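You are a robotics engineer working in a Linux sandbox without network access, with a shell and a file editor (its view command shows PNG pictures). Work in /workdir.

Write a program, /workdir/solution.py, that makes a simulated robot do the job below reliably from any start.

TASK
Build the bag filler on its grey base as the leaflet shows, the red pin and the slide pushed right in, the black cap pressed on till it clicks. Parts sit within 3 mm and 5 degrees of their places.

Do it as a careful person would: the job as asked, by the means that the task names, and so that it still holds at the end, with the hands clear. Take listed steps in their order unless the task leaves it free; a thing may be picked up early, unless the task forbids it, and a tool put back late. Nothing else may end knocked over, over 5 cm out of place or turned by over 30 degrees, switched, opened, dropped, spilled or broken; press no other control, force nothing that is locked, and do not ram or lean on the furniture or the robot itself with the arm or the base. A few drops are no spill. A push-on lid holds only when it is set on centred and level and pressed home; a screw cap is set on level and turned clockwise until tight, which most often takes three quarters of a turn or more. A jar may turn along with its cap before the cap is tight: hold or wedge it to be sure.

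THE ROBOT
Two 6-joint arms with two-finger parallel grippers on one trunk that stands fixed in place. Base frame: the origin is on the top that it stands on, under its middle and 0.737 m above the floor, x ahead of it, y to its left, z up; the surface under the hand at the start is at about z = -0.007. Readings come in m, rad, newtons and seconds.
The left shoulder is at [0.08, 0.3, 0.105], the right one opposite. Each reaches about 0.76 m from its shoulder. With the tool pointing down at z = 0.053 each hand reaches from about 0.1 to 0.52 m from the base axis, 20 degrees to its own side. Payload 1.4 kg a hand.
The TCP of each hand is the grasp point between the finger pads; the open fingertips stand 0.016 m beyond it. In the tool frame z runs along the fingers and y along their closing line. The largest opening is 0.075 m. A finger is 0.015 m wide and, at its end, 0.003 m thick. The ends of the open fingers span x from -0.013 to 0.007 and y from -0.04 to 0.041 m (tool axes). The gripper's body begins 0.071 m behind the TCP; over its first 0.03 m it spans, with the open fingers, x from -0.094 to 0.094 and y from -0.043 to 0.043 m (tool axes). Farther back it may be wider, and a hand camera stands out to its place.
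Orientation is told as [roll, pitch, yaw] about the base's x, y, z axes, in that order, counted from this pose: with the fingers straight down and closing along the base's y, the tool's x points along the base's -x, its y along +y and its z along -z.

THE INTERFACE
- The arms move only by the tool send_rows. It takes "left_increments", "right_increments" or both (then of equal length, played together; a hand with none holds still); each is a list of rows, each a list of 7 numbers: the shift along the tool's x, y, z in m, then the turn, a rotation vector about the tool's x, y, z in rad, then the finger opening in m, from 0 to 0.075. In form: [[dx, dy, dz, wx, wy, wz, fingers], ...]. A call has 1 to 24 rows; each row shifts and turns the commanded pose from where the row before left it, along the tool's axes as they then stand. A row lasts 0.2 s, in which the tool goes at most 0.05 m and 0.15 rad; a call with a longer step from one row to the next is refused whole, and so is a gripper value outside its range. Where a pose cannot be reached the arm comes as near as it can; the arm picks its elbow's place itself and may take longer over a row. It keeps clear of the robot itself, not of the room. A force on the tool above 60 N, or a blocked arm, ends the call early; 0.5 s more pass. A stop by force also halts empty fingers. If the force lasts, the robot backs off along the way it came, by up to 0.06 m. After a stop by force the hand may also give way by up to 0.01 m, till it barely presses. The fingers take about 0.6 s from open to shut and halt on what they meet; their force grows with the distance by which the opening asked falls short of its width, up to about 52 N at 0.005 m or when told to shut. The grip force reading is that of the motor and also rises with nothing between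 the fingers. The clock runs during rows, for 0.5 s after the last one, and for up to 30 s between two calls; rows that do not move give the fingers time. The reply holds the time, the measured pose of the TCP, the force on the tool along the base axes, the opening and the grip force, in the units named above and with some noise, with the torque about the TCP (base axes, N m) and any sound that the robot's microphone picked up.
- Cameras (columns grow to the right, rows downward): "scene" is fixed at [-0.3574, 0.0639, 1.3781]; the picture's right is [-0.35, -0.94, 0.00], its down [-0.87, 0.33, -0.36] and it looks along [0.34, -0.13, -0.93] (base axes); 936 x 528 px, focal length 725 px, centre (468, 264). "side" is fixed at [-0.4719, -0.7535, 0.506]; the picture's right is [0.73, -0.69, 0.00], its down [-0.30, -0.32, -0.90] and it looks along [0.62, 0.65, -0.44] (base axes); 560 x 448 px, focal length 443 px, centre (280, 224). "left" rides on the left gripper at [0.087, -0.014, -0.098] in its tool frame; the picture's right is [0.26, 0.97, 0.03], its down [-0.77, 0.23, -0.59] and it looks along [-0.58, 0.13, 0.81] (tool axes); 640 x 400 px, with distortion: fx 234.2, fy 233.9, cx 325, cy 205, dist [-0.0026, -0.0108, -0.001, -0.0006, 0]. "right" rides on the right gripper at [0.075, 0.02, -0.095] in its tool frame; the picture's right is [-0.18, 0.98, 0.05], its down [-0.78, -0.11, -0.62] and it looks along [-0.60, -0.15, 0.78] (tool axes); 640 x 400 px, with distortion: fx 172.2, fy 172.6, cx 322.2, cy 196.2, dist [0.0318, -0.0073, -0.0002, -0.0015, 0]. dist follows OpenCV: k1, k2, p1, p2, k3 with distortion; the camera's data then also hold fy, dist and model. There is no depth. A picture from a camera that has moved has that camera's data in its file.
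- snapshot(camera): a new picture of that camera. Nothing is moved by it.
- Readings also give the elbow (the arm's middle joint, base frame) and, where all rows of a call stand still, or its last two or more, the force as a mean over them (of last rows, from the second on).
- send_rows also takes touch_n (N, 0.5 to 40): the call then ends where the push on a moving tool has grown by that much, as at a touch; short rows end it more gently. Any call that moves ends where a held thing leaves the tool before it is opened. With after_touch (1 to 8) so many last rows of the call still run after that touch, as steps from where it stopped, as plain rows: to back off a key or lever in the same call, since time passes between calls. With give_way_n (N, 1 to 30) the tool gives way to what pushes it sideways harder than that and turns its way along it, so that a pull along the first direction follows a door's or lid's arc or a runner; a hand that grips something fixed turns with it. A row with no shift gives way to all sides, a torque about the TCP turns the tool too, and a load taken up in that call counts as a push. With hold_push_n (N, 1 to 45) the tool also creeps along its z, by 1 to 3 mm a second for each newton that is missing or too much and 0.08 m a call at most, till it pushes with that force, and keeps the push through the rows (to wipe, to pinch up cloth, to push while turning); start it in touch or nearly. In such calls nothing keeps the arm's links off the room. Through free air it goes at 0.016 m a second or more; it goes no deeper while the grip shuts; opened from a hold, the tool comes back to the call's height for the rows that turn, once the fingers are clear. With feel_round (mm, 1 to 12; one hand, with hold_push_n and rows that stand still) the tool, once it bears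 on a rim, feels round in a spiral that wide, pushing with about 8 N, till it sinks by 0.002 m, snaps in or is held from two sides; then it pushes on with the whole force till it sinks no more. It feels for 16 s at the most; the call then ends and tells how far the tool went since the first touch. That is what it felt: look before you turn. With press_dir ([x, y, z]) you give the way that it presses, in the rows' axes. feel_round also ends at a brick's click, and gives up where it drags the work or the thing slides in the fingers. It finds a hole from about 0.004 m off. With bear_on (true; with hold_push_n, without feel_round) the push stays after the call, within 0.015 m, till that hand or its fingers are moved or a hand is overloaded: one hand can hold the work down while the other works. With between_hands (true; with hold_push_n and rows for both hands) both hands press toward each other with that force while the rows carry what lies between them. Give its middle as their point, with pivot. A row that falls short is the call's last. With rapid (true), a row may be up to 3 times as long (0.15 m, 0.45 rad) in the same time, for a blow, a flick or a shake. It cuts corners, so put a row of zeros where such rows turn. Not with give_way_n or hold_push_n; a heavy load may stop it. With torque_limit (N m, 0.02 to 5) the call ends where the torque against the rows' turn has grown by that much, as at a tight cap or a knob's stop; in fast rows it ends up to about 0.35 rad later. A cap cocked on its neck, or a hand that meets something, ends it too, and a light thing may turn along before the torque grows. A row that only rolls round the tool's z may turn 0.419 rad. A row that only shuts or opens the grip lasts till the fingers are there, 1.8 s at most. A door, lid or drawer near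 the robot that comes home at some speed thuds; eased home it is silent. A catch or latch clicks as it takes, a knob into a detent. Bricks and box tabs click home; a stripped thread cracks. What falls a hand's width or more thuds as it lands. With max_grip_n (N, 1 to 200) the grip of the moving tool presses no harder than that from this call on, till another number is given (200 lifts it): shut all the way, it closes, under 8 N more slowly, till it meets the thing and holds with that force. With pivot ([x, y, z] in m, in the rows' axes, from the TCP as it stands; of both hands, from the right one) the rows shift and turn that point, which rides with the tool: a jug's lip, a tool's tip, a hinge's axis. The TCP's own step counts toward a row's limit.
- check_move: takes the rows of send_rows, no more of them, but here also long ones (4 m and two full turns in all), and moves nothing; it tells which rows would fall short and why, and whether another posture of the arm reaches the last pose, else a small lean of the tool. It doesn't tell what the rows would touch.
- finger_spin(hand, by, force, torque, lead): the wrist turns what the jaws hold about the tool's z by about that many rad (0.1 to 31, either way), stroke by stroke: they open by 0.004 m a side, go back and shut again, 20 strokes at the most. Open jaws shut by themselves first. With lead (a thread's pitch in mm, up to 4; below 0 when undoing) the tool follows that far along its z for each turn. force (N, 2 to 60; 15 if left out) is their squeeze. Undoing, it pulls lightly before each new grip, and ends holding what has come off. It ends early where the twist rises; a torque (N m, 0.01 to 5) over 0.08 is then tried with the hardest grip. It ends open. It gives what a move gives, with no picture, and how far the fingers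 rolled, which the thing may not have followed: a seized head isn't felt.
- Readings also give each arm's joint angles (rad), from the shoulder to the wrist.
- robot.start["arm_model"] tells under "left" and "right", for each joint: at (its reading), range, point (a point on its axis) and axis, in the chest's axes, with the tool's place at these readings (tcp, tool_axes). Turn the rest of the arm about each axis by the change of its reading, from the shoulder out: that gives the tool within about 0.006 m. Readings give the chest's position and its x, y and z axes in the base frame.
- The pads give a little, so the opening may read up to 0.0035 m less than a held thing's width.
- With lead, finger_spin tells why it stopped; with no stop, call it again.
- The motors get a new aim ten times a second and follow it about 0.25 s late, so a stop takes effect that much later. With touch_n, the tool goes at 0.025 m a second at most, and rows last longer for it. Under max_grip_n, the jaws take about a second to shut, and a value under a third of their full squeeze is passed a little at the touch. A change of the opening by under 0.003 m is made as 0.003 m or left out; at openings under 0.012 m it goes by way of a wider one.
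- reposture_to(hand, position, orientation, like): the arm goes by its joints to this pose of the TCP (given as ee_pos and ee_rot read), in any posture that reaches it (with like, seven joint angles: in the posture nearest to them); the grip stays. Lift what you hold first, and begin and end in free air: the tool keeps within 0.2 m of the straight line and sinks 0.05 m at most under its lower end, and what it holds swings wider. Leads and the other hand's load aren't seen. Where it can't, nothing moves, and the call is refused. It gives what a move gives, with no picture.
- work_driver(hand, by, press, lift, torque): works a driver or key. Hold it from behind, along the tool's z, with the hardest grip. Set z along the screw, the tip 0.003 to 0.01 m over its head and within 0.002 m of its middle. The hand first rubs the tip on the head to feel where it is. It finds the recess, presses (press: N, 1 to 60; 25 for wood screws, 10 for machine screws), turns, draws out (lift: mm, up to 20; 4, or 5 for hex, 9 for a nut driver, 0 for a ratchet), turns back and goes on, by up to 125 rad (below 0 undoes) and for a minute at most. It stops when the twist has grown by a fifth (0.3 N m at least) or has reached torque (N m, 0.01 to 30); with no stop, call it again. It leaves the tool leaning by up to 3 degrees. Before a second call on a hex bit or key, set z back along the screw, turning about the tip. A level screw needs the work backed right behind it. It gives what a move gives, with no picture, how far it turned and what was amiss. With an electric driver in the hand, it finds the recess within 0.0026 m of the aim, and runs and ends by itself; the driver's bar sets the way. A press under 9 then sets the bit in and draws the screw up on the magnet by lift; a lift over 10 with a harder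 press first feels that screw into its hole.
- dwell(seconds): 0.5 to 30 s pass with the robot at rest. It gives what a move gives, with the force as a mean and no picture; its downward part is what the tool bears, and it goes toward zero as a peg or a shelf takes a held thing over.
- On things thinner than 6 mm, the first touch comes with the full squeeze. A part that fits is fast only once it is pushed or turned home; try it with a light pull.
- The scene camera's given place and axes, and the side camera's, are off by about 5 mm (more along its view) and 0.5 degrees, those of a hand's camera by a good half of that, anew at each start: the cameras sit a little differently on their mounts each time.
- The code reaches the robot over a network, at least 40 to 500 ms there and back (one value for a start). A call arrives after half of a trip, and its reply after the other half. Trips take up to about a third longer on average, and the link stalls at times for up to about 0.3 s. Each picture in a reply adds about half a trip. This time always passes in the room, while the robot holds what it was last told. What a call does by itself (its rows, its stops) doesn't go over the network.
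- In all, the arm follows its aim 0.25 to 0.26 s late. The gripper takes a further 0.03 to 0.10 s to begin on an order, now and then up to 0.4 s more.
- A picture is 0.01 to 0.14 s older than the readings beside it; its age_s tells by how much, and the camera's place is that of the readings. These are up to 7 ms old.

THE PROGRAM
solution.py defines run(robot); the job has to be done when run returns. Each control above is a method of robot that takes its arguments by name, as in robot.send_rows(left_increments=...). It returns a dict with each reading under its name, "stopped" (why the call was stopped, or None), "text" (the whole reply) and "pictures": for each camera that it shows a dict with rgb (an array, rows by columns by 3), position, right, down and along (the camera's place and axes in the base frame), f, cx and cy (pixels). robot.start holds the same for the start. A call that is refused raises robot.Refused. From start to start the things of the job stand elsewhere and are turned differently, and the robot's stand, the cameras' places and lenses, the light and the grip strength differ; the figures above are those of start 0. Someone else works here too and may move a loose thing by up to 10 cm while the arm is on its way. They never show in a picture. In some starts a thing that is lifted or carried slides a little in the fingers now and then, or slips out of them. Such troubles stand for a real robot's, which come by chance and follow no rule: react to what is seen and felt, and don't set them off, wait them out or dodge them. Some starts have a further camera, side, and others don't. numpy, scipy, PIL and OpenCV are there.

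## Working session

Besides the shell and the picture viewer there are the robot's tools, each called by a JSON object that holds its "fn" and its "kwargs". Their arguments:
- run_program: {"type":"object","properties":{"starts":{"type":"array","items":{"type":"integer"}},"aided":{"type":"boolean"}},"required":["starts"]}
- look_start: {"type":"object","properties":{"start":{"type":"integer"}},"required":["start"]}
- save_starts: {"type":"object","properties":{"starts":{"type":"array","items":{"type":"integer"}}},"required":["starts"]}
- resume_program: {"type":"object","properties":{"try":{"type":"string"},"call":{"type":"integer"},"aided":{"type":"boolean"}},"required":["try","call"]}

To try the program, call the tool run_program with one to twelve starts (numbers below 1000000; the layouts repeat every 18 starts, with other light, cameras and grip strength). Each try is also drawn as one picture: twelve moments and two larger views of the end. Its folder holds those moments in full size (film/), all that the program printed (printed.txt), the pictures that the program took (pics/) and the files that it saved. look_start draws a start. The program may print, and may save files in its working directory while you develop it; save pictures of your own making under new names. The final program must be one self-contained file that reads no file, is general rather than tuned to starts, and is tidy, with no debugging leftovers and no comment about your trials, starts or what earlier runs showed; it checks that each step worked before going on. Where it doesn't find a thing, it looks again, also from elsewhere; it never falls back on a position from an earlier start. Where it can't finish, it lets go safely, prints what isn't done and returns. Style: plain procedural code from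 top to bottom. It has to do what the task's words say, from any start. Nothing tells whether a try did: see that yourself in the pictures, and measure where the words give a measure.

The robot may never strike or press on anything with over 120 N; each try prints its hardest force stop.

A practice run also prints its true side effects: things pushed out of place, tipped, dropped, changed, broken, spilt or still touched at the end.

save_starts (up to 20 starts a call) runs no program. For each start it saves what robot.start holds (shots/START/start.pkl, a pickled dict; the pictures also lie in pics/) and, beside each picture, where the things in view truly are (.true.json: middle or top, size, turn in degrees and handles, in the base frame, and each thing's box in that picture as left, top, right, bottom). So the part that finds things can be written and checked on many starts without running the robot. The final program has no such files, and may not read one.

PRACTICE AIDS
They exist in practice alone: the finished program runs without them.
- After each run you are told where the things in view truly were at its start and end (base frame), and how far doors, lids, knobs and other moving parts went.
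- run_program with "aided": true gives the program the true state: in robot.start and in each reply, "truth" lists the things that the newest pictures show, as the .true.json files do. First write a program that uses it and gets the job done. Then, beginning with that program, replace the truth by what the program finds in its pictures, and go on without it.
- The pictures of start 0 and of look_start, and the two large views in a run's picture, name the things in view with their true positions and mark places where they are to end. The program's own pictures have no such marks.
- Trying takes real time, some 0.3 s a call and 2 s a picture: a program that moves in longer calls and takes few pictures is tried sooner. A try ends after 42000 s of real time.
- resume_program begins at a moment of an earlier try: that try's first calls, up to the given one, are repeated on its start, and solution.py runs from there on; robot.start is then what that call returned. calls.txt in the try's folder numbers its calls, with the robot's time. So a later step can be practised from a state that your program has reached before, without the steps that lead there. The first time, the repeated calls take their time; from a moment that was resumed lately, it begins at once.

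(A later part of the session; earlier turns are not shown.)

```bash
cd /workdir/dev; cat p6_room.py p4_world.py; cat replay.py
```

```text
# ---------------------------------------------------------------- room to move

def balls(radius, centres):
    return np.c_[np.array(centres, float), np.full(len(centres), radius)] * MM


LINK_BALLS = {1: balls(52, [(0, 0, z) for z in range(130, 280, 45)]),
              2: balls(48, [(x, 0, 55) for x in range(0, 250, 49)]),
              3: balls(46, [(35, 0, 10), (74, 0, 0), (74, 0, 50), (20, 0, 45)])}
PALM_BALLS = np.vstack([balls(20, [(x, y, -71) for x in (-80, -56, -32, -8) for y in (-27, 0, 27)]),
                        balls(36, [(-44, 0, z) for z in (-105, -130, -155)])])
BAY = solid([box(-900, -500, -900, 500, -50, 900), box(-900, 1200, 105, 500, -50, 900),
             box(590, 1200, -125, 105, -50, 280)], plain=True, spacing=100)
TABLE = solid([box(-2000, 2000, -2000, 2000, -500, 0)], plain=True, spacing=500)


def hand_balls(world, hand, opening):
    """Balls that cover the gripper and its camera, in the tool's frame."""
    camera = apply(world["mount"][hand], np.array([(-4, 6, -18), (-4, 6, -3)]) * MM) / MM
    fingers = [FINGER[side]["skin"] / MM + [0, side * opening / MM / 2, 0] for side in FINGER]
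    stalk = np.linspace(camera[0], (-11, 0, -135), 8)[1:]
    return np.vstack([PALM_BALLS, balls(16, camera), balls(11, stalk), balls(0, np.vstack(fingers))])


def held_by(world, hand):
    return next((name for name in BODY if world["parent"][name] == hand), None)


def wall_offset(world):
    """How far the side wall of the leaflet's bay must lie beyond its nearest possible place.

    It is well beyond all things as they are laid out, and just beyond those that get near it later."""
    ends = [(body["radius"] if "wall" in world and body["radius"] < 0.09 else 0.09)
            - apply(inv(where(world, "leaflet")) @ pose, body["middle"])[0] for body, pose in placed(world) + STAND]
    return max(world.get("wall", 0.0), max(ends) - 0.5)


def surroundings(world, leave_out=()):
    """All that stands still, as (body, pose); the table comes last."""
    things = placed(world, list(leave_out) + [held_by(world, hand) for hand in HANDS]) + STAND
    if known(world, "leaflet"):
        things.append((BAY, where(world, "leaflet") @ shift(-wall_offset(world), 0, 0)))
    return things + [(TABLE, where(world, "table"))]


def other_arm(world, hand):
    other = OTHER[hand]
    held = held_by(world, other)
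    return (gripper(where(world, other), world["opening"][other]) + arm_links(world, other)
            + [(CAMERA, where(world, other + " camera"))] + ([(BODY[held], where(world, held))] if held else []))


def gaps(things, points, radii, far=0.05):
    """For each set of balls, the least gap to the things, up to far."""
    flat, reach = points.reshape(-1, 3), np.broadcast_to(radii, points.shape[:-1]).ravel()
    result, squares = np.full(len(flat), far), np.einsum("ij,ij->i", flat, flat)
    for body, pose in things:
        middle = apply(pose, body["middle"])
        near = np.flatnonzero(squares - 2 * flat @ middle + middle @ middle < (body["radius"] + reach + far) ** 2)
        for some in (near[batch] for batch in batches(len(near), 20000)):
            result[some] = np.minimum(result[some], distance(body, apply(inv(pose), flat[some])) - reach[some])
    return result.reshape(points.shape[:-1]).min(-1)


def headroom(world, hand, joints, carried):
    """For each row of joint angles, how high the balls are over the tallest thing whose place is in doubt."""
    tops = [BODY[name]["corners"][:, 2].max() for name in world["doubtful"]]
    if "base" in world["doubtful"]:
        tops += [apply(inv(where(world, "base")) @ where(world, name), BODY[name]["corners"])[:, 2].max() for name in world["built"]]
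    lowest = (apply(tool_pose(root(world, hand), joints), carried[:, :3])[..., 2] - carried[:, 3]).min(1)
    return lowest - where(world, "table")[2, 3] - max(tops, default=0.0)


def shoulder_room(world, hand, joints, carried):
    """For each row of joint angles, the least gap between the balls and the zones round the arms' feet and shoulders
    that the robot keeps out of. Each zone is what lies within a radius of a box. The wrist keeps off the swing's axis."""
    links = link_poses(ROOT[hand], joints - joint_error(world, hand))
    zones = [(links[0], (8, 0, -3), (0, 27, 0), 41), (links[1], (0, 0, 22), (0, 0, 22), 51),
             (links[1], (0, 0, 132), (0, 0, 132), 42), (ROOT[OTHER[hand]], (0, 0, 0), (15, 15, 0), 55)]
    zones += [(ROOT[side], (0, 0, -63), (11, 85, 0), 35) for side in HANDS]
    result = (inv(links[0]) @ links[4])[:, None, 0, 3] - 0.05
    for pose, middle, half, radius in zones:
        beyond = np.maximum(np.abs(apply(inv(pose) @ links[-1], carried[:, :3]) / MM - middle) - half, 0)
        result = np.minimum(result, (np.sqrt(np.einsum("...i,...i", beyond, beyond)) - radius) * MM - carried[:, 3])
    return result.min(1)


def room(world, hand, joints, carried, things):
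    """For each row of joint angles, the least gap between the things and the arm with the balls that it carries."""
    links, sets = link_poses(root(world, hand), joints), {**LINK_BALLS, -1: carried}
    points = np.concatenate([apply(links[i], some[:, :3]) for i, some in sets.items()], 1)
    radii = np.concatenate([some[:, 3] for some in sets.values()])
    return np.minimum(gaps(things, points, radii), shoulder_room(world, hand, joints, carried))


def carried_by(world, hand, opening):
    carried, held = hand_balls(world, hand, opening), held_by(world, hand)
    if held:
        carried = np.vstack([carried, balls(0, apply(world["value"][held], BODY[held]["skin"]) / MM)])
    return carried


def reachable(world, hand, joints, spare=0.0):
    return joint_room(joints - joint_error(world, hand)) > spare


def densely(start, end, step=0.02):
    return np.linspace(start, end, int(np.abs(end - start).max() / step) + 2)


def shortest_way(nodes, passable):
    """The nodes along the shortest passable way from the first node to the second one, or None."""
    lengths, checked = np.linalg.norm((nodes[:, None] - nodes) * [1, 1, 1, 0.6, 0.6, 0.3], axis=2) ** 1.3 + 0.1, set()
    for _ in range(120):
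        before, way = dijkstra(lengths, indices=1, return_predecessors=True)[1], [0]
        while before[way[-1]] >= 0:
            way.append(before[way[-1]])
        if way[-1] != 1:
            break
        for a, b in zip(way, way[1:]):
            if (a, b) not in checked and not passable(densely(nodes[a], nodes[b], 0.04)[1:]).all():
                lengths[a, b] = lengths[b, a] = np.inf
                break
            checked.add((a, b))
        else:
            return nodes[way]
    return None


def route(world, hand, goal):
    """Corners of a free way, in joint angles, from where the arm is to the goal; None if none is found.

    The way may be as tight as its ends are, and has to widen with the distance from them."""
    ends = np.array([true_joints(world, hand), goal])
    carried, things = carried_by(world, hand, world["opening"][hand]), surroundings(world) + other_arm(world, hand)
    tight, low = room(world, hand, ends, carried, things), headroom(world, hand, ends, carried)

    def free(joints):
        offsets = tool_pose(root(world, hand), joints)[:, None] - tool_pose(root(world, hand), ends)
        wider = slope * np.linalg.norm(offsets * [0.07, 0.07, 0.07, 1], axis=(2, 3))
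        gap, height = (np.maximum(tight, 0) + wider).min(1), (low + 2 * wider).min(1)
        return ((room(world, hand, joints, carried, things) > np.minimum(gap - 2.5 * MM, 0.018))
                & (headroom(world, hand, joints, carried) > np.minimum(height - 2.5 * MM, 0.038)))

    for width, slope in ((0.5, 0.25), (1.0, 0.15), (1.5, 0.06)) if tight[1] > -2.5 * MM else ():
        if free(densely(*ends, 0.04)[1:]).all():
            return ends
        share = np.clip(world["dice"].uniform(-0.4, 1.4, (160, 1)), 0, 1)
        detour = world["dice"].normal([0, -0.3, -0.15, 0.1, 0, 0], [0.2, 0.3, 0.3, 0.3, 0.2, 0.2], (160, 6))
        nodes = ends[0] + share * (ends[1] - ends[0]) + width * detour * world["dice"].uniform(0.3, 1, (160, 1))
        nodes = nodes[reachable(world, hand, nodes, 0.05)]
        corners = shortest_way(np.vstack([ends, nodes[free(nodes)]]), free)
        if corners is not None:
            return corners
    return None


# ---------------------------------------------------------------- what is believed about the world
# Every thing, camera and arm's root has a pose in its parent's frame. Each arm has a fixed error and a changing play
# in every joint. One Kalman filter holds the errors of all these, six numbers each.

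ARM_ERRORS = [hand + kind for hand in HANDS for kind in (" error", " play")]
NODES = ARM_ERRORS + ["left root", "right root", "left camera", "right camera", "scene camera", "table"] + list(BODY)
SLOT = {name: slice(6 * i, 6 * i + 6) for i, name in enumerate(NODES)}
JOINT_ERROR = np.radians([0.4, 0.4, 0.4, 2.0, 2.5, 3.5])
JOINT_PLAY = np.radians([0.13, 0.13, 0.15, 0.3, 0.3, 0.3])
BENDING = np.radians([0, 0.1, 0.07, 0.4, 0.8, 0])
ASIDE = np.array([0.0, 0.0, -5.0])


def spread(x, y, z, about_x, about_y, about_z):
    """Standard deviations given in mm and degrees."""
    return np.r_[np.array([x, y, z]) * MM, np.radians([about_x, about_y, about_z])]


def new_world(robot):
    world = {"robot": robot, "parent": {}, "value": {}, "cov": np.zeros((6 * len(NODES),) * 2), "read": {},
             "aim": {}, "opening": {}, "jaws": {}, "mount": {}, "built": ["base"], "doubtful": {"base", *PARTS},
             "failed": {hand: [] for hand in HANDS}, "fallen": {}, "clicked": False, "dice": np.random.default_rng(0)}
    for hand in HANDS:
        world["read"][hand] = world["aim"][hand] = read_pose(robot.start, hand)
        world["jaws"][hand] = 0.075
        world["opening"][hand] = robot.start[hand + "_opening"]
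        world["mount"][hand] = inv(world["read"][hand]) @ view_of(robot.start["pictures"][hand])["pose"]
        believe(world, hand + " error", None, np.zeros(6), JOINT_ERROR)
        believe(world, hand + " play", None, np.zeros(6), JOINT_PLAY)
        believe(world, hand + " root", None, ROOT[hand], spread(12, 6, 6, 0.5, 1, 0))
        believe(world, hand + " camera", hand, world["mount"][hand], spread(3.5, 2.5, 3.5, 0.3, 0.3, 0.3))
        for ahead in (0.27, 0.45):
            reads_true_at(world, hand, shift(ahead, shoulder(hand)[1], 0.08) @ turn(1, np.pi))
    believe(world, "scene camera", None, view_of(robot.start["pictures"]["scene"])["pose"], spread(5, 5, 9, .5, .5, .5))
    believe(world, "table", None, shift(0, 0, -0.005), spread(0, 0, 5, 0, 0, 0))
    for name in BODY:
        believe(world, name, "table", shift(ASIDE + (0.3, 0, 0)), np.zeros(6))
    return world


def believe(world, name, parent, value, deviations):
    """Sets a belief anew, apart from all others."""
    world["parent"][name], world["value"][name] = parent, value
    world["cov"][SLOT[name], :] = world["cov"][:, SLOT[name]] = 0
    world["cov"][SLOT[name], SLOT[name]] = np.diag(deviations ** 2)


def doubt(world, name, deviations, about=None):
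    """Makes a belief less sure, along its parent's axes; turns are about its origin or a point of the parent."""
    lever = np.eye(6)
    if about is not None:
        lever[:3, 3:] = np.cross(np.eye(3), world["value"][name][:3, 3] - about).T
    world["cov"][SLOT[name], SLOT[name]] += lever @ np.diag(deviations ** 2) @ lever.T


def joint_error(world, hand):
    return world["value"][hand + " error"] + world["value"][hand + " play"]


def root(world, hand):
    return world["value"][hand + " root"]


def droop(hand, joints):
    """How far the hand's weight bends the joints past their readings."""
    return BENDING * torques_for(hand, joints, np.array([-0.03, 0, -0.1]), 10 * DOWN)


@lru_cache(64)
def drooping_joints(hand, read):
    joints = joints_for(ROOT[hand], np.reshape(read, (4, 4)))
    return joints + droop(hand, joints)


def true_joints(world, hand):
    return drooping_joints(hand, tuple(world["read"][hand].ravel())) + joint_error(world, hand)


def where(world, name):
    """The pose of a thing, camera or hand in the robot's base frame."""
    if name is None:
        return np.eye(4)
    if name in HANDS:
        return tool_pose(root(world, name), true_joints(world, name))
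    return where(world, world["parent"][name]) @ world["value"][name]


def influence(world, name):
    """How each error of the filter moves the named pose: rows of velocity at the origin, then of spin."""
    if name in HANDS:
        result = influence(world, name + " root")
        links = link_poses(root(world, name), true_joints(world, name))
        screws = np.array([np.r_[np.cross(p[:3, 3], p[:3, axis]), p[:3, axis]] for p, axis in zip(links, AXES)]).T
        result[:, SLOT[name + " error"]] = result[:, SLOT[name + " play"]] = screws
        return result
    if name is None:
        return np.zeros((6, len(world["cov"])))
    result = influence(world, world["parent"][name])
    result[:, SLOT[name]] = own_influence(world, name)
    return result


def own_influence(world, name):
    axes, origin = where(world, world["parent"][name])[:3, :3], where(world, name)[:3, 3]
    return np.block([[axes, np.cross(origin, axes.T).T], [np.zeros((3, 3)), axes]])


def corrected(world, step):
    """A copy of the world with its errors changed by the step."""
    values = {name: value + step[SLOT[name]] if name in ARM_ERRORS else nudged(value, step[SLOT[name]])
              for name, value in world["value"].items()}
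    return {**world, "value": values}


def attach(world, name, parent):
    """Makes a thing ride on another parent from now on, where it is and as surely as that is known."""
    pose, relative = where(world, name), influence(world, name) - influence(world, parent)
    world["parent"][name], world["value"][name] = parent, inv(where(world, parent)) @ pose
    change = np.eye(len(world["cov"]))
    change[SLOT[name]] = np.linalg.solve(own_influence(world, name), relative)
    world["cov"] = change @ world["cov"] @ change.T


def learn(world, rows, misses, deviations):
    """Takes in that combinations (rows) of the filter's errors amount to the misses."""
    gain = world["cov"] @ rows.T @ np.linalg.inv(rows @ world["cov"] @ rows.T + np.diag(np.square(deviations)))
    world["value"] = corrected(world, gain @ misses)["value"]
    world["cov"] = world["cov"] - gain @ rows @ world["cov"]


def moving(rows, point):
    """From rows of influence, those that tell how the point is shifted."""
    return rows[:3] + np.cross(rows[3:].T, point).T


def reads_true_at(world, hand, pose):
    """Takes in that the arm's errors about cancel for the tool's place at this pose."""
    there = {**world, "read": {hand: pose}}
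    learn(world, moving(influence(there, hand), pose[:3, 3]), (pose - where(there, hand))[:3, 3], [3 * MM] * 3)


def errors_of(name):
    """The rows that pick out a thing's own six errors."""
    return np.eye(6 * len(NODES))[SLOT[name]]


def note_hand(world, hand, pose):
    """Takes in a new reading of the hand's pose. The play in its joints is forgotten as they move."""
    moved = np.ptp(joints_for(ROOT[hand], np.array([pose, world["read"][hand]])), axis=0).max()
    kept, slot = np.exp(-moved / 0.6), SLOT[hand + " play"]
    world["read"][hand] = pose
    world["value"][hand + " play"] = world["value"][hand + " play"] * kept
    world["cov"][slot, :] *= kept
    world["cov"][:, slot] *= kept
    doubt(world, hand + " play", JOINT_PLAY * np.sqrt(1 - kept ** 2))


def at_readings(world, read):
    """A copy of the world, with the hands at these readings."""
    other = {**world, **{key: world[key].copy() for key in ("value", "parent", "cov", "read")}}
    for hand in HANDS:
        note_hand(other, hand, read[hand])
    return other


def forget(world, name):
    """Sets a thing, with all that rides on it, aside: far under the spot where it last was."""
    believe(world, name, "table", shift(where(world, name)[:3, 3] * [1, 1, 0] + ASIDE), np.zeros(6))
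    world["doubtful"] = world["doubtful"] | {name}


def known(world, name):
    return where(world, name)[2, 3] > ASIDE[2] / 2


def placed(world, leave_out=()):
    """All things whose place is known, as (body, pose)."""
    return [(BODY[name], where(world, name)) for name in BODY if known(world, name) and name not in leave_out]


def gripper(pose, opening):
    return [(FINGER[side], pose @ shift(0, side * opening / 2, 0)) for side in FINGER] + [(PALM, pose)]


def arm_links(world, hand):
    return list(zip(ARM_LINKS, link_poses(root(world, hand), true_joints(world, hand))))


"""replay.py RUN : replays the survey of a run from its saved pictures (needs shots/START)"""
exec(open('/workdir/dev/lib.py').read())
np.set_printoptions(linewidth=220, formatter={'float': lambda x: f'{x:.1f}'})
class Replay:
    def __init__(s,r):
        s.dir=run_dir(r); s.n=int(s.dir.split('start')[-1]); s.start=Stub(s.n).start
        s.files=[f for f in sorted(glob.glob(s.dir+'/pics/*.png'))]
        for f in s.files:
            if '/000_' in f: s.start['pictures'][f[:-4].split('_')[-1]]=s.load(f)
        s.files=[f for f in s.files if '/000_' not in f]
    def load(s,f): return {**json.load(open(f[:-3]+'json')),'rgb':cv2.imread(f)[...,::-1].copy()}
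    def next_hand(s): return next(f for f in s.files if 'scene' not in f)[:-4].split('_')[-1]
    def snapshot(s,camera):
        f=next(f for f in s.files if camera in f.split('/')[-1]); s.last=f.split('/')[-1][:5]
        if camera!='scene' or f==s.files[0]: s.files=s.files[s.files.index(f)+1:]
        return {'pictures':{camera:s.load(f)}}
travel=rise=park=lambda *a,**k:True
def look_at(world,*a,**k): return see(world,world['robot'].next_hand())
_see,_rec,_find,_fit,_ff=see,recognise,find,fit,fit_fingers
S={'mute':0,'m':[]}
def see(world,c): v=_see(world,c); v['id']=world['robot'].last; return v
def fit(*a): m,f=_fit(*a); S['m'].append(m); return m,f
def err(w,n):
    t=truth(w['robot'].n).get(n); return (apply(where(w,n),BODY[n]['middle'])-t['centre'])*1e3 if t and known(w,n) else ''
def arms(w): return ' '.join(str(np.degrees(w['value'][h+' error'])) for h in HANDS)+f" table {w['value']['table'][2,3]*1e3:.1f}"
def fit_fingers(w,v,h): S['m']=[]; _ff(w,v,h); print('fingers',h,S['m'],between(w['mount'][h],w['value'][h+' camera'])*U)
def recognise(w,views,names,others=()):
    S['m']=[]; ok=_rec(w,views,names,others)
    if not S['mute']: print(' see',[v['id'] for v in views],names[0]+'+'*(len(names)-1),np.array(S['m'])*100,ok,err(w,names[0]),arms(w),flush=True)
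    return ok
def find(w,n,*a,**k):
    S['mute']=1; q=_find(w,n,*a,**k); S['mute']=0; print('find',n,f'{q:.2f}',err(w,n),arms(w),flush=True); return q
if __name__=='__main__' and len(sys.argv)>1:
    w=new_world(Replay(sys.argv[1])); print(survey(w))
    for h in HANDS: print(h,between(w['mount'][h],w['value'][h+' camera'])*U, between(ROOT[h],w['value'][h+' root'])*U)
```

```bash
cd /workdir; grep -h "other arm" runs/046_start305/log.txt runs/046_start305/calls.txt runs/044_start243/log.txt runs/044_start231/log.txt 2>/dev/null | cut -c1-420 | head -12; ls runs/046_start305 | head -30; cat dev/harness.py | head -120
```

```text
[172]     send_rows {} left hand out of reach, approached as far as the arm can: row 1 (row 1: the arm would meet the other arm; short by 0.018 m and 0.07 rad)
[174]     send_rows {} left hand out of reach, approached as far as the arm can: row 1 (row 1: the arm would meet the other arm; short by 0.008 m and 0.017 rad)
[177]     send_rows {} left hand out of reach, approached as far as the arm can: row 1 (row 1: the arm would meet the other arm; short by 0.013 m and 0.017 rad)
[412]     send_rows {} right hand out of reach, approached as far as the arm can: row 8 (row 8: the arm would meet the other arm; short by 0.028 m and 0.017 rad)
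[413]     send_rows {} right hand out of reach, approached as far as the arm can: row 1 (row 1: the arm would meet the other arm; short by 0.033 m and 0.052 rad)
[414]     send_rows {} right hand out of reach, approached as far as the arm can: row 1 (row 1: the arm would meet the other arm; short by 0.032 m and 0.052 rad)
[446]     send_rows {} right hand out of reach, approached as far as the arm can: row 13 (row 13: the arm would meet the other arm; short by 0.007 m and 0.017 rad)
[447]     send_rows {} right hand out of reach, approached as far as the arm can: row 1 (row 1: the arm would meet the other arm; short by 0.009 m and 0.035 rad)
[448]     send_rows {} right hand out of reach, approached as far as the arm can: row 1 (row 1: the arm would meet the other arm; short by 0.008 m and 0.035 rad)
[483]     send_rows {} right hand out of reach, approached as far as the arm can: row 13 (row 13: the arm would meet the other arm; short by 0.007 m and 0.017 rad)
[484]     send_rows {} right hand out of reach, approached as far as the arm can: row 1 (row 1: the arm would meet the other arm; short by 0.016 m and 0.052 rad)
[485]     send_rows {} right hand out of reach, approached as far as the arm can: row 1 (row 1: the arm would meet the other arm; short by 0.017 m and 0.052 rad)
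calls.txt
cp_0040_dish.pkl
cp_0073_column.pkl
cp_0139_pin.pkl
cp_0300_end.pkl
film
film.png
fits.pkl
log.pkl
log.txt
pics
printed.txt
solution.py
view_0001.pkl
view_0005.pkl
view_0007.pkl
view_0008.pkl
view_0010.pkl
view_0012.pkl
view_0013.pkl
view_0015.pkl
view_0017.pkl
view_0018.pkl
view_0020.pkl
view_0022.pkl
view_0023.pkl
view_0025.pkl
view_0027.pkl
view_0028.pkl
view_0030.pkl
# ======================================================== DEV HARNESS
import pickle as _pk, time as _time, base64 as _b64, zlib as _zl, sys as _sys
np.set_printoptions(linewidth=220, formatter={'float': lambda x: f'{x:.1f}'})
U = np.array([1e3] * 3 + [57.3] * 3)
TRUE={'base':'filler base','dish':'spill dish','column':'filler column','pin':'red locking pin','head':'filler head','cap':'column cap','spout':'bag spout','slide':'portion slide','cover':'slide cover','hopper':'cracker hopper','lid':'hopper lid','board':'filler parts board','leaflet':'filler leaflet'}
DEV = {"calls": 0, "log": [], "fits": [], "pics": 0, "truth": {}, "file": None, "t0": _time.time()}
def log(*a):
    if DEV["file"] is None: DEV["file"] = open("log.txt", "w")
    print(f'[{DEV["calls"]}]', *a, file=DEV["file"], flush=True)
class Logged:
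    def __init__(s, robot): s.robot, s.start, s.Refused = robot, robot.start, robot.Refused
    def __getattr__(s, name):
        def call(**kw):
            r = getattr(s.robot, name)(**kw); DEV["calls"] += 1
            if name == "snapshot": DEV["pics"] += 1
            if r.get("truth"):
                ts = r["truth"]["things"] if isinstance(r["truth"], dict) else r["truth"]
                if name == "snapshot": DEV["truth"] = {n: t for t in ts for n, k in TRUE.items() if k == t["name"]}
            extra = [l for l in r["text"].split("\n") if l.strip() and "joints allow" not in l and not l.startswith(("left_", "right_", "clock", "chest", "stops so far"))] if name != "snapshot" else []
            if extra and not DEV.get("quiet"): log("   ", name, {k: v for k, v in kw.items() if "increments" not in k}, " | ".join(extra)[:400])
            DEV["log"].append((DEV["calls"], name, kw, {k: v for k, v in r.items() if k != "pictures"}))
            return r
        return call
def bare(world): return {k: v for k, v in world.items() if k != "robot"}
def checkpoint(world, label):
    _pk.dump(bare(world), open(f'cp_{DEV["calls"]:04d}_{label}.pkl', "wb")); log("== checkpoint", label, f'{_time.time() - DEV["t0"]:.0f}s')
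def restored(robot):
    world = _pk.loads(_zl.decompress(_b64.b64decode(RESUME[1]))); world["robot"] = robot; world["fallen"] = world["fallen"] if isinstance(world.get("fallen"), dict) else {}; world.setdefault("wall", wall_offset(world)); DEV["calls"] = RESUME[0]
    robot.start = {**robot.start, "pictures": {h: robot.robot.snapshot(camera=h)["pictures"][h] for h in HANDS}}; DEV["calls"] += 2; return world
def true_pose(n, t):
    R = turn(2, np.radians(t['yaw']))
    if n == 'pin': R = R @ turn(0, -np.pi / 2)
    return shift(t['centre']) @ R @ shift(-BODY[n]['middle'])
def off_truth(world, n):
    t = DEV["truth"].get(n)
    if t is None or not known(world, n): return ""
    p = where(world, n); yaw = np.degrees(np.arctan2(p[1, 0], p[0, 0]))
    return f'err {(apply(p, BODY[n]["middle"]) - t["centre"]) * 1e3} yaw {(yaw - t["yaw"] + 45) % 90 - 45:.1f} tilt {np.degrees(np.arccos(np.clip(p[2, 2], -1, 1))):.1f}/{t["tilt"]}'
_see, _fit, _view_of = see, fit, view_of
def view_of(p): return {**_view_of(p), "rgb": p["rgb"]}
def see(world, camera):
    view = _see(world, camera); view["id"] = DEV["calls"]
    if not DEV.get("nopics"):
        _pk.dump({**view, "rgb": view["rgb"].astype("u1"), "tone": None}, open(f'view_{view["id"]:04d}.pkl', "wb"))
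    del view["rgb"]
    return view
_rec = recognise
def small(w): return {k: (dict(w[k]) if isinstance(w[k], dict) else w[k].astype("f4") if k == "cov" else w[k]) for k in ("value", "parent", "read", "opening", "mount", "cov")}
def fit(world, view, shapes):
    match, fitted = _fit(world, view, shapes); DEV.setdefault("m", []).append(match); return match, fitted
def recognise(world, views, names, others=(), **kw):
    before = small(world); was = where(world, names[0]); DEV["m"] = []; ok = _rec(world, views, names, others, **kw)
    if not DEV.get("mute"):
        with open("fits.pkl", "ab") as f:
            for v in views: _pk.dump((v.get("id"), names, max(DEV["m"]), before, {k: v for k, v in small(world).items() if k != "cov"}, DEV["truth"]), f)
        ms = " ".join("/".join(f"{m * 100:.0f}" for m in DEV["m"][i:i + len(views)]) for i in range(0, len(DEV["m"]), len(views)))
        if not (DEV.get("brief") and ok and names[0] == "base"): log(" see", ",".join(v["camera"][0] + str(v.get("id")) for v in views), names[0] + "+" * (len(names) - 1), ms, "moved" if ok else "NOT SEEN", between(was, where(world, names[0])) * U, off_truth(world, names[0]))
    return ok
def finish():
    _pk.dump(DEV["log"], open("log.pkl", "wb")); log("end", f'{_time.time() - DEV["t0"]:.0f}s', DEV["pics"], "pics")
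def from_truth(world):
    ts = world["robot"].start["truth"]; ts = ts["things"] if isinstance(ts, dict) else ts
    T = {n: t for t in ts for n, k in TRUE.items() if k == t["name"]}; T = {**KNOWN, **T}
    z = T["base"]["foot_top_z"][0]; d = spread(5, 5, .3, .2, .2, 2)
    for n, t in T.items():
        p = shift(0, 0, -z) @ true_pose(n, t)
        if n in ("board", "leaflet") or abs(p[2, 3]) < 0.002: p[2, 3] = 0
        believe(world, n, "table", nudged(p, world["dice"].normal(0, 1, 6) * spread(3, 3, 0, 0, 0, 1)), d)
def state(w,h,label,ref=None):
    r=w['reply']; log(label,'pos',between(ref,w['read'][h])*U if ref is not None else '', 'lead',np.degrees(lead(w,h)),'F',np.array(r.get(h+'_mean force',r[h+'_wrist_force'])))
def off_goal(w,n):
    g=goal_of(w,n); b=where(w,'base')[:3,:3]; d=between(g,where(w,n)); return np.r_[d[:3]@b,d[3:]@b]*U
def calibrate(w):
    for h in HANDS: fit_fingers(w,{**view_of(w['robot'].start['pictures'][h]),'camera':h+' camera'},h)
    for h in HANDS: park(w,h)
    for h in HANDS:
        for side in ((0,HANDS[h],1.5),(-1,0,0.8),(0,0,1)):
            v=look_at(w,[h],outline_of(w,'base'),[side],0.24); recognise(w,[v],['base'])
        log(h,np.degrees(w['value'][h+' error']),w['value']['table'][2,3]*1e3)
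        park(w,h)
```

```bash
cd /workdir/dev; cat p5_fit.py; cat p3_arm.py
```

```text
# ---------------------------------------------------------------- fitting known shapes to a picture

def blockers(world, view):
    """Everything that may hide a thing from this camera, as (body, pose)."""
    things = placed(world) + STAND
    for hand in HANDS:
        things += gripper(where(world, hand), world["opening"][hand])
        links = arm_links(world, hand) + [(CAMERA, where(world, hand + " camera"))]
        things += links[:2] if view["camera"] == hand + " camera" else links
    return things


def visible_edges(view, camera, body, pose, things, most=400):
    """The body's edge points and tangents, in its own frame, that the camera sees past the things."""
    points, tangents, outward = all_edges(body, apply(inv(pose), camera[:3, 3]))
    pixels = project(view, apply(inv(camera) @ pose, points))
    seen = in_picture(view, pixels)
    seen[seen] = unhidden(camera[:3, 3], apply(pose, points[seen] + 0.25 * MM * outward[seen]), things)
    keep = np.flatnonzero(seen)[np.sort(np.unique(pixels[seen] // 1.5, axis=0, return_index=True)[1])]
    keep = keep[::len(keep) // most + 1]
    return points[keep], tangents[keep]


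def edge_pixels(view, camera, pose, points, tangents):
    """Pixels and normals of edge points, and how far a small motion of the body shifts each along its normal."""
    outer = apply(pose, points)
    pixels = project(view, apply(inv(camera), outer))
    rates = (project(view, apply(inv(camera), outer[:, None] + 1e-5 * np.eye(3))) - pixels[:, None]) / 1e-5
    normals = unit(np.einsum("nk,nkj->nj", tangents @ pose[:3, :3].T, rates))[:, ::-1] * [1, -1]
    across = np.einsum("nkj,nj->nk", rates, normals)
    return pixels, normals, np.hstack([across, np.cross(outer, across)])


def nearest_edges(view, pixels, normals, width):
    """The offset of the best edge near each point, and a weight from 0 to 1."""
    offsets, strength = edge_offsets(view, pixels, normals, int(2.5 * width) + 1)
    weights = strength * np.exp(-0.5 * (offsets / width) ** 2)
    best = np.arange(len(pixels)), weights.argmax(1)
    return offsets[best], weights[best]


def edge_directions(tone, blur):
    """A picture of the edges' directions as doubled angles, of length near 1 on a clear edge."""
    tone = blurred(tone, 0.7)
    dx, dy = cv2.Sobel(tone, -1, 1, 0) / 8, cv2.Sobel(tone, -1, 0, 1) / 8
    xx, xy, yy = (dx * dx).sum(2), (dx * dy).sum(2), (dy * dy).sum(2)
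    return blurred(np.dstack([xx - yy, 2 * xy]) / (xx + yy + 5)[..., None], blur)


def edge_agreement(directions, pixels, normals):
    """How well the picture's edges run along the given ones, for each set of pixels."""
    found = cv2.remap(directions, pixels.astype(np.float32), None, cv2.INTER_NEAREST)
    doubled = np.stack([normals[:, 0] ** 2 - normals[:, 1] ** 2, 2 * normals[:, 0] * normals[:, 1]], -1)
    return found.reshape(len(found), -1) @ doubled.ravel().astype(np.float32) / len(normals)


def first_guesses(world, view, pieces, count):
    """Tries the pieces, as one rigid whole, all over the range that the filter allows; gives the best steps."""
    camera = where(world, view["camera"])
    outer = np.vstack([apply(where(world, name) @ offset, points) for name, offset, points, _ in pieces])
    found = [edge_pixels(view, camera, where(world, name) @ offset, *edges) for name, offset, *edges in pieces]
    some = slice(None, None, len(outer) // 160 + 1)
    outer, normals, rows = outer[some], np.vstack([f[1] for f in found])[some], np.vstack([f[2] for f in found])[some]
    relative = influence(world, pieces[0][0]) - influence(world, view["camera"])
    variances, modes = np.linalg.eigh(relative @ world["cov"] @ relative.T)
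    modes = modes * np.sqrt(np.maximum(variances, 1e-14))
    sizes, mix = np.linalg.eigh((rows @ modes).T @ (rows @ modes) / len(rows))
    modes, sizes = modes @ mix, np.sqrt(np.maximum(sizes, 1e-9))
    spacing = 1.3
    while np.prod(2 * np.floor(3.3 * sizes / spacing) + 1) > 40000:
        spacing *= 1.1
    grid = np.stack(np.meshgrid(*[np.arange(-(3.3 * s // spacing), 3.3 * s // spacing + 1) * spacing / s
                                  for s in sizes]), -1).reshape(-1, 6)
    grid = grid[np.linalg.norm(grid, axis=1) < 3.5]
    twists, directions, scores = grid @ modes.T, edge_directions(view["tone"], 0.55 * spacing), -0.004 * (grid ** 2).sum(1)
    for some in batches(len(grid), 500):
        moved = outer + twists[some, None, :3] + np.cross(twists[some, None, 3:], outer)
        scores[some] += edge_agreement(directions, project(view, apply(inv(camera), moved).astype(np.float32)), normals)
    to_step = world["cov"] @ relative.T @ np.linalg.pinv(relative @ world["cov"] @ relative.T, 1e-10)
    steps = []
    while len(steps) < count and np.isfinite(scores.max()):
        steps.append(to_step @ twists[scores.argmax()])
        scores[np.linalg.norm((grid - grid[scores.argmax()]) * sizes, axis=1) < max(2.5, 1.5 * spacing)] = -np.inf
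    return steps, spacing


def settle_fit(world, view, pieces, step, widths):
    """Draws the pieces' edges onto the picture's. Gives the step, what it tells, and each piece's edge weights."""
    for width in widths:
        trial = corrected(world, step)
        camera, on_camera = where(trial, view["camera"]), influence(trial, view["camera"])
        information, pull, matches = 0, 0, []
        for name, offset, points, tangents in pieces:
            pixels, normals, rows = edge_pixels(view, camera, where(trial, name) @ offset, points, tangents)
            offsets, weights = nearest_edges(view, pixels, normals, width)
            matches.append(weights)
            weighted = rows.T * weights * min(1.0, 40 / len(points)) / 0.5 ** 2
            relative = influence(trial, name) - on_camera
            information = information + relative.T @ (weighted @ rows) @ relative
            pull = pull + relative.T @ (weighted @ offsets)
        after = np.linalg.solve(np.eye(len(step)) + world["cov"] @ information, world["cov"])
        step = after @ (pull + information @ step)
    return step, (after + after.T) / 2, matches


def edge_pieces(world, view, shapes):
    """The visible edges of shapes given as (name of what carries it, offset from that, body)."""
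    camera, things = where(world, view["camera"]), blockers(world, view)
    pieces = [(name, offset, *visible_edges(view, camera, body, where(world, name) @ offset, things))
              for name, offset, body in shapes]
    return [piece for piece in pieces if len(piece[2]) >= 12]


def match_of(weights):
    """The mean weight of the edges, drawn toward that of a chance fit where they are few."""
    return np.concatenate(weights + [np.full(15, 0.35)]).mean()


def fit(world, view, shapes):
    """Fits the shapes to the picture. Gives how well their edges match, from 0 to 1, and the world with that fit."""
    pieces = edge_pieces(world, view, shapes)
    if not pieces:
        return 0.0, world
    steps, spacing = first_guesses(world, view, pieces, 4)
    inverse, tried = np.linalg.pinv(world["cov"], 1e-11, hermitian=True), []
    for step in steps:
        pieces = edge_pieces(corrected(world, step), view, shapes)
        if pieces:
            step, _, matches = settle_fit(world, view, pieces, step, [1.3 * spacing, spacing, 1.3, 1.0, 1.0])
            tried.append((match_of(matches) - 0.004 * step @ inverse @ step, step))
    step = max(tried, key=lambda t: t[0])[1] if tried else steps[0]
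    pieces = edge_pieces(corrected(world, step), view, shapes)
    if not pieces:
        return 0.0, world
    step, cov, matches = settle_fit(world, view, pieces, step, [1.0] * 4)
    return match_of(matches), {**corrected(world, step), "cov": cov}


def shapes_of(names):
    return [(name, np.eye(4), BODY[name]) for name in names]


def fit_fingers(world, view, hand):
    """Finds how the hand's camera sits, from the fingers that it sees."""
    shapes = [(hand, shift(0, side * world["opening"][hand] / 2, 0), FINGER[side]) for side in FINGER]
    match, fitted = fit(world, view, shapes)
    if match > 0.55:
        world.update(fitted)


# ---------------------------------------------------------------- the arms
# Joints, from the shoulder: swing, shoulder, elbow, wrist pitch, wrist yaw, roll. All functions take batches.

HANDS = {"left": 1.0, "right": -1.0}
OTHER = {"left": "right", "right": "left"}
LOWEST = np.array([-2.55, -1.0, -1.12, -1.53, -1.53, -2.05])
HIGHEST = np.array([2.55, 2.05, 1.48, 1.53, 1.53, 2.05])
AXES = (2, 1, 1, 1, 2, 0)
LINKS = np.array([[0, 0, 0], [0.02, 0, 0], [0, 0, 0.264], [0.245, 0, 0.06], [0.074, 0, 0], [0, 0, 0]])
TOOL = pose_of([[0, 0, 1], [0, 1, 0], [-1, 0, 0]], [0.1663, 0, -0.044])
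ROOT = {hand: shift(0.06, 0.3 * side, 0.105) for hand, side in HANDS.items()}


def shoulder(hand):
    return ROOT[hand][:3, 3]


def link_poses(start, joints):
    """Poses of the six links and of the tool, for an arm whose root has the pose start."""
    poses = [start]
    for link, axis, angle in zip(LINKS, AXES, np.moveaxis(joints, -1, 0)):
        step = np.tile(shift(link), np.shape(angle) + (1, 1))
        i, j = (axis + 1) % 3, (axis + 2) % 3
        step[..., i, i] = step[..., j, j] = np.cos(angle)
        step[..., j, i], step[..., i, j] = np.sin(angle), -np.sin(angle)
        poses.append(poses[-1] @ step)
    return poses[1:] + [poses[-1] @ TOOL]


def tool_pose(start, joints):
    return link_poses(start, joints)[-1]


def joints_for(start, poses):
    """Joint angles that give these tool poses, elbow up; where the arm is too short, the elbow is out of range."""
    last = inv(start) @ poses @ inv(TOOL)
    x, y, z = np.moveaxis(last[..., :3, 3], -1, 0)
    swing = np.arctan2(y, x)
    cos, sin = np.cos(swing)[..., None], np.sin(swing)[..., None]
    ahead, across = cos * last[..., 0, :] + sin * last[..., 1, :], cos * last[..., 1, :] - sin * last[..., 0, :]
    pitch = (np.arctan2(-last[..., 2, 0], ahead[..., 0]) + 1.6) % (2 * np.pi) - 1.6
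    r, z = np.hypot(x, y) - 0.02 - 0.074 * np.cos(pitch), z + 0.074 * np.sin(pitch)
    upper, lower = LINKS[2, 2], np.linalg.norm(LINKS[3])
    bend = np.arccos(np.clip((r * r + z * z - upper ** 2 - lower ** 2) / (2 * upper * lower), -1, 1))
    lean = np.arctan2(r, z) - np.arctan2(lower * np.sin(bend), upper + lower * np.cos(bend))
    elbow = bend - np.arctan2(LINKS[3, 0], LINKS[3, 2])
    return np.stack([swing, lean, elbow, pitch - lean - elbow, np.arcsin(np.clip(across[..., 0], -1, 1)),
                     np.arctan2(-across[..., 2], across[..., 1])], -1)


def torques_for(hand, joints, point, forces):
    """The joint torques that make a point of the tool press with the forces."""
    links = link_poses(ROOT[hand], joints)
    points = (links[-1][..., :3, :3] @ point[..., None])[..., 0] + links[-1][..., :3, 3]
    return np.stack([(np.cross(p[..., :3, axis], points - p[..., :3, 3]) * forces).sum(-1) for p, axis in zip(links, AXES)], -1)


def joint_room(joints):
    """How far the joint nearest to an end of its range is from it."""
    return np.minimum(joints - LOWEST, HIGHEST - joints).min(-1)


def read_pose(reply, hand):
    axes = Rotation.from_euler("xyz", reply[hand + "_ee_rot"]).as_matrix() @ np.diag([-1, 1, -1])
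    return pose_of(axes, reply[hand + "_ee_pos"])
```

```bash
cd /workdir/dev; cat lib.py | head -70; grep -n "ARM_LINKS\|^CAMERA\|^PALM\|^STAND" -A2 p2_parts.py p1_solids.py | cut -c1-220; grep -l "other arm" ../runs/*/log.txt | while read f; do echo $f $(grep -c "other arm" $f); done
```

```text
import pickle,json,glob,os,sys,time
ORDER=open('/workdir/dev/order.txt').read().split()
for f in ORDER: exec(compile(open(f'/workdir/dev/{f}.py').read(),f,'exec'))
np.set_printoptions(precision=2,suppress=True,linewidth=200)
TRUE={'base':'filler base','dish':'spill dish','column':'filler column','pin':'red locking pin','head':'filler head','cap':'column cap','spout':'bag spout','slide':'portion slide','cover':'slide cover','hopper':'cracker hopper','lid':'hopper lid','board':'filler parts board','leaflet':'filler leaflet'}
def truth(s):
    out={}
    for f in glob.glob(f'/workdir/shots/{s}/pics/*.true.json'):
        for t in json.load(open(f))['things']: out[t['name']]=t
    return {n:out[k] for n,k in TRUE.items() if k in out}
def true_pose(n,t):
    R=turn(2,np.radians(t['yaw']))
    if n=='pin': R=R@turn(0,-np.pi/2)
    return shift(t['centre'])@R@shift(-BODY[n]['middle'])
class Stub:
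    def __init__(s,n): s.start=pickle.load(open(f'/workdir/shots/{n}/start.pkl','rb'))
STARTS=sorted(int(f.split('/')[-2]) for f in glob.glob('/workdir/shots/*/start.pkl'))
def tile(ims,w):
    ims=list(ims)
    while len(ims)%w: ims.append(np.zeros_like(ims[0]))
    return np.vstack([np.hstack(ims[i:i+w]) for i in range(0,len(ims),w)])
def draw(world,view,names,px=360,centre=None,size=None,label='',dots=True):
    cam=where(world,view['camera']); n=names[0]
    c=apply(where(world,n),BODY[n]['middle']) if centre is None else centre; size=size or BODY[n]['radius']*2.3+.01
    e=cam[:3,3]; z=unit(c-e); x=unit(np.cross(z,[0.001,0,1])); y=np.cross(z,x)
    a,b=np.meshgrid(*[np.linspace(-size/2,size/2,px)]*2)
    uv=project(view,apply(inv(cam),c+a[...,None]*x+b[...,None]*y)); im=sample(view['rgb'],uv)*in_picture(view,uv,0)[...,None]
    im=((im.clip(0,255)/255)**0.65*255).astype('u1')[...,::-1].copy()
    for k,(n,o,P,T) in enumerate(edge_pieces(world,view,shapes_of([n for n in names if known(world,n)])) if dots else []):
        d=apply(where(world,n),P)-e; d=d/(d@z)[:,None]*np.linalg.norm(c-e)
        for u,v in zip(d@x,d@y): cv2.circle(im,(int(((u/size+.5)*(px-1))*16),int(((v/size+.5)*(px-1))*16)),12,[(255,0,255),(0,200,0),(0,120,255)][k%3],-1,cv2.LINE_AA,4)
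    cv2.putText(im,str(label),(4,16),0,0.5,(0,0,0),3); cv2.putText(im,str(label),(4,16),0,0.5,(0,255,255),1)
    return im
U=np.array([1e3]*3+[57.3]*3)
LAYOUTS=[0,1,2,3,4,5,24,7,8,9,10,11,12,13,14,15,16,17]
def true_world(s):
    w=new_world(Stub(s)); T={}
    for k in STARTS:
        if k%18==s%18: T={**truth(k),**T}
    T.update(truth(s)); z=T['base']['foot_top_z'][0]; w['value']['table']=shift(0,0,z); d=spread(1,1,.3,.2,.2,1)
    for n,t in T.items():
        p=true_pose(n,t)
        if n=='column' and t['tilt']>45: p=shift(t['centre'])@turn(2,np.radians(t['yaw']))@turn(0,np.pi/2)@shift(-BODY[n]['middle'])
        if n in('board','leaflet'): p[2,3]=z
        believe(w,n,'table',shift(0,0,-z)@p,d)
    if 'board' not in T: believe(w,'board','table',shift(where(w,'pin')[:3,3]*[1,1,0])@turn(2,np.radians(T['pin']['yaw']))@shift(.0705,.126,0),d)
    if 'leaflet' not in T: believe(w,'leaflet','table',shift(where(w,'base')[:3,3]*[1,1,0]+[.33,0,0])@turn(2,-1.62),d)
    w['doubtful']=set(); w['rightmost']=min(p[1,3] for _,p in placed(w)); return w
def plot(series,w=420,h=300,xl=None,yl=None,label=''):
    im=np.full((h,w,3),255,'u1'); A=np.vstack([np.c_[x,y] for x,y in series]); xl=xl or (A[:,0].min(),A[:,0].max()); yl=yl or (A[:,1].min(),A[:,1].max())
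    P=lambda x,y:(int((np.clip(x,*xl)-xl[0])/(xl[1]-xl[0])*(w-20)+10),int(h-10-(np.clip(y,*yl)-yl[0])/(yl[1]-yl[0])*(h-20)))
    cv2.line(im,P(0,yl[0]),P(0,yl[1]),(200,)*3); cv2.line(im,P(xl[0],0),P(xl[1],0),(200,)*3); cv2.rectangle(im,(0,0),(w-1,h-1),(0,0,0))
    for k,(x,y) in enumerate(series):
        for a,b in zip(x,y): cv2.circle(im,P(a,b),2,[(200,0,0),(0,0,220),(0,150,0),(0,0,0)][k%4],-1)
    cv2.putText(im,f'{label} x{xl[0]:.2g}..{xl[1]:.2g} y{yl[0]:.2g}..{yl[1]:.2g}',(6,14),0,0.45,(0,0,0)); return im
def run_dir(r): return sorted(glob.glob(f'/workdir/runs/{r}*'))[0]
def load_view(r,i):
    v=pickle.load(open(f'{run_dir(r)}/view_{i:04d}.pkl','rb')); v['rgb']=v['rgb'].astype('f4'); v['tone']=np.sqrt(cv2.GaussianBlur(v['rgb'],(0,0),0.6)+8)*8; return v
def load_fits(r):
    out=[]; f=open(f'{run_dir(r)}/fits.pkl','rb')
    while f.peek(1):
        i,names,m,b,a,T=pickle.load(f); b['cov']=b['cov'].astype(float); out.append(dict(id=i,names=names,match=m,before=b,after={**b,**a},truth=T))
    return out
def show(r,items,px=400,cols=4,dots=True):
    """items: (view id, names[, centre offset in first's frame (mm), size mm])"""
    F=load_fits(r); ims=[]
    for it in items:
        f=[f for f in F if f['id']==it[0]][-1]; v=load_view(r,it[0]); w={**f['after'],'read':v['read']}; names=it[1].split('+')
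        c,s=(apply(where(w,names[0]),np.array(it[2])*MM),it[3]*MM) if len(it)>2 else (None,None)
        for d in ([0,1] if dots==2 else [dots]): ims.append(draw(w,v,names,px,c,s,f"{it[0]} {f['match']:.2f}",d))
p2_parts.py:70:PALM = solid([box(-96, 8, -50, 50, -92, -62), box(-77, -11, -33, 33, -200, -92)], plain=True, spacing=10)
p2_parts.py:71:CAMERA = solid([box(-20, 20, -20, 20, -25, 15)], plain=True, spacing=10)
p2_parts.py:72:ARM_LINKS = [solid([box(*sides)], plain=True, spacing=10) for sides in (
p2_parts.py-73-    (-40, 55, -45, 45, -110, 35), (-38, 38, -50, 50, -30, 300), (-45, 285, -44, 44, 15, 100), (-35, 118, -45, 45, -48, 98))]
p2_parts.py:74:STAND = [(solid(blocks, turned, plain=True, spacing=20), np.eye(4)) for blocks, turned in (
p2_parts.py-75-    ([], [(0, 0, [(0, -10), (54, -10), (54, 50), (42, 55), (42, 115), (0, 115)])]),
p2_parts.py-76-    ([np.vstack([box(-28, 18, -22, 22, 100, 101), box(-180, -128, -22, 22, 540, 541)])], []),
../runs/017_start11/log.txt 3
../runs/017_start5/log.txt 3
../runs/017_start8/log.txt 3
../runs/021_start1/log.txt 6
../runs/023_start0/log.txt 49
../runs/025_start1/log.txt 1
../runs/029_start15/log.txt 1
../runs/039_start209/log.txt 1
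../runs/039_start213/log.txt 1
../runs/044_start231/log.txt 2
../runs/044_start243/log.txt 9
../runs/046_start305/log.txt 3
```

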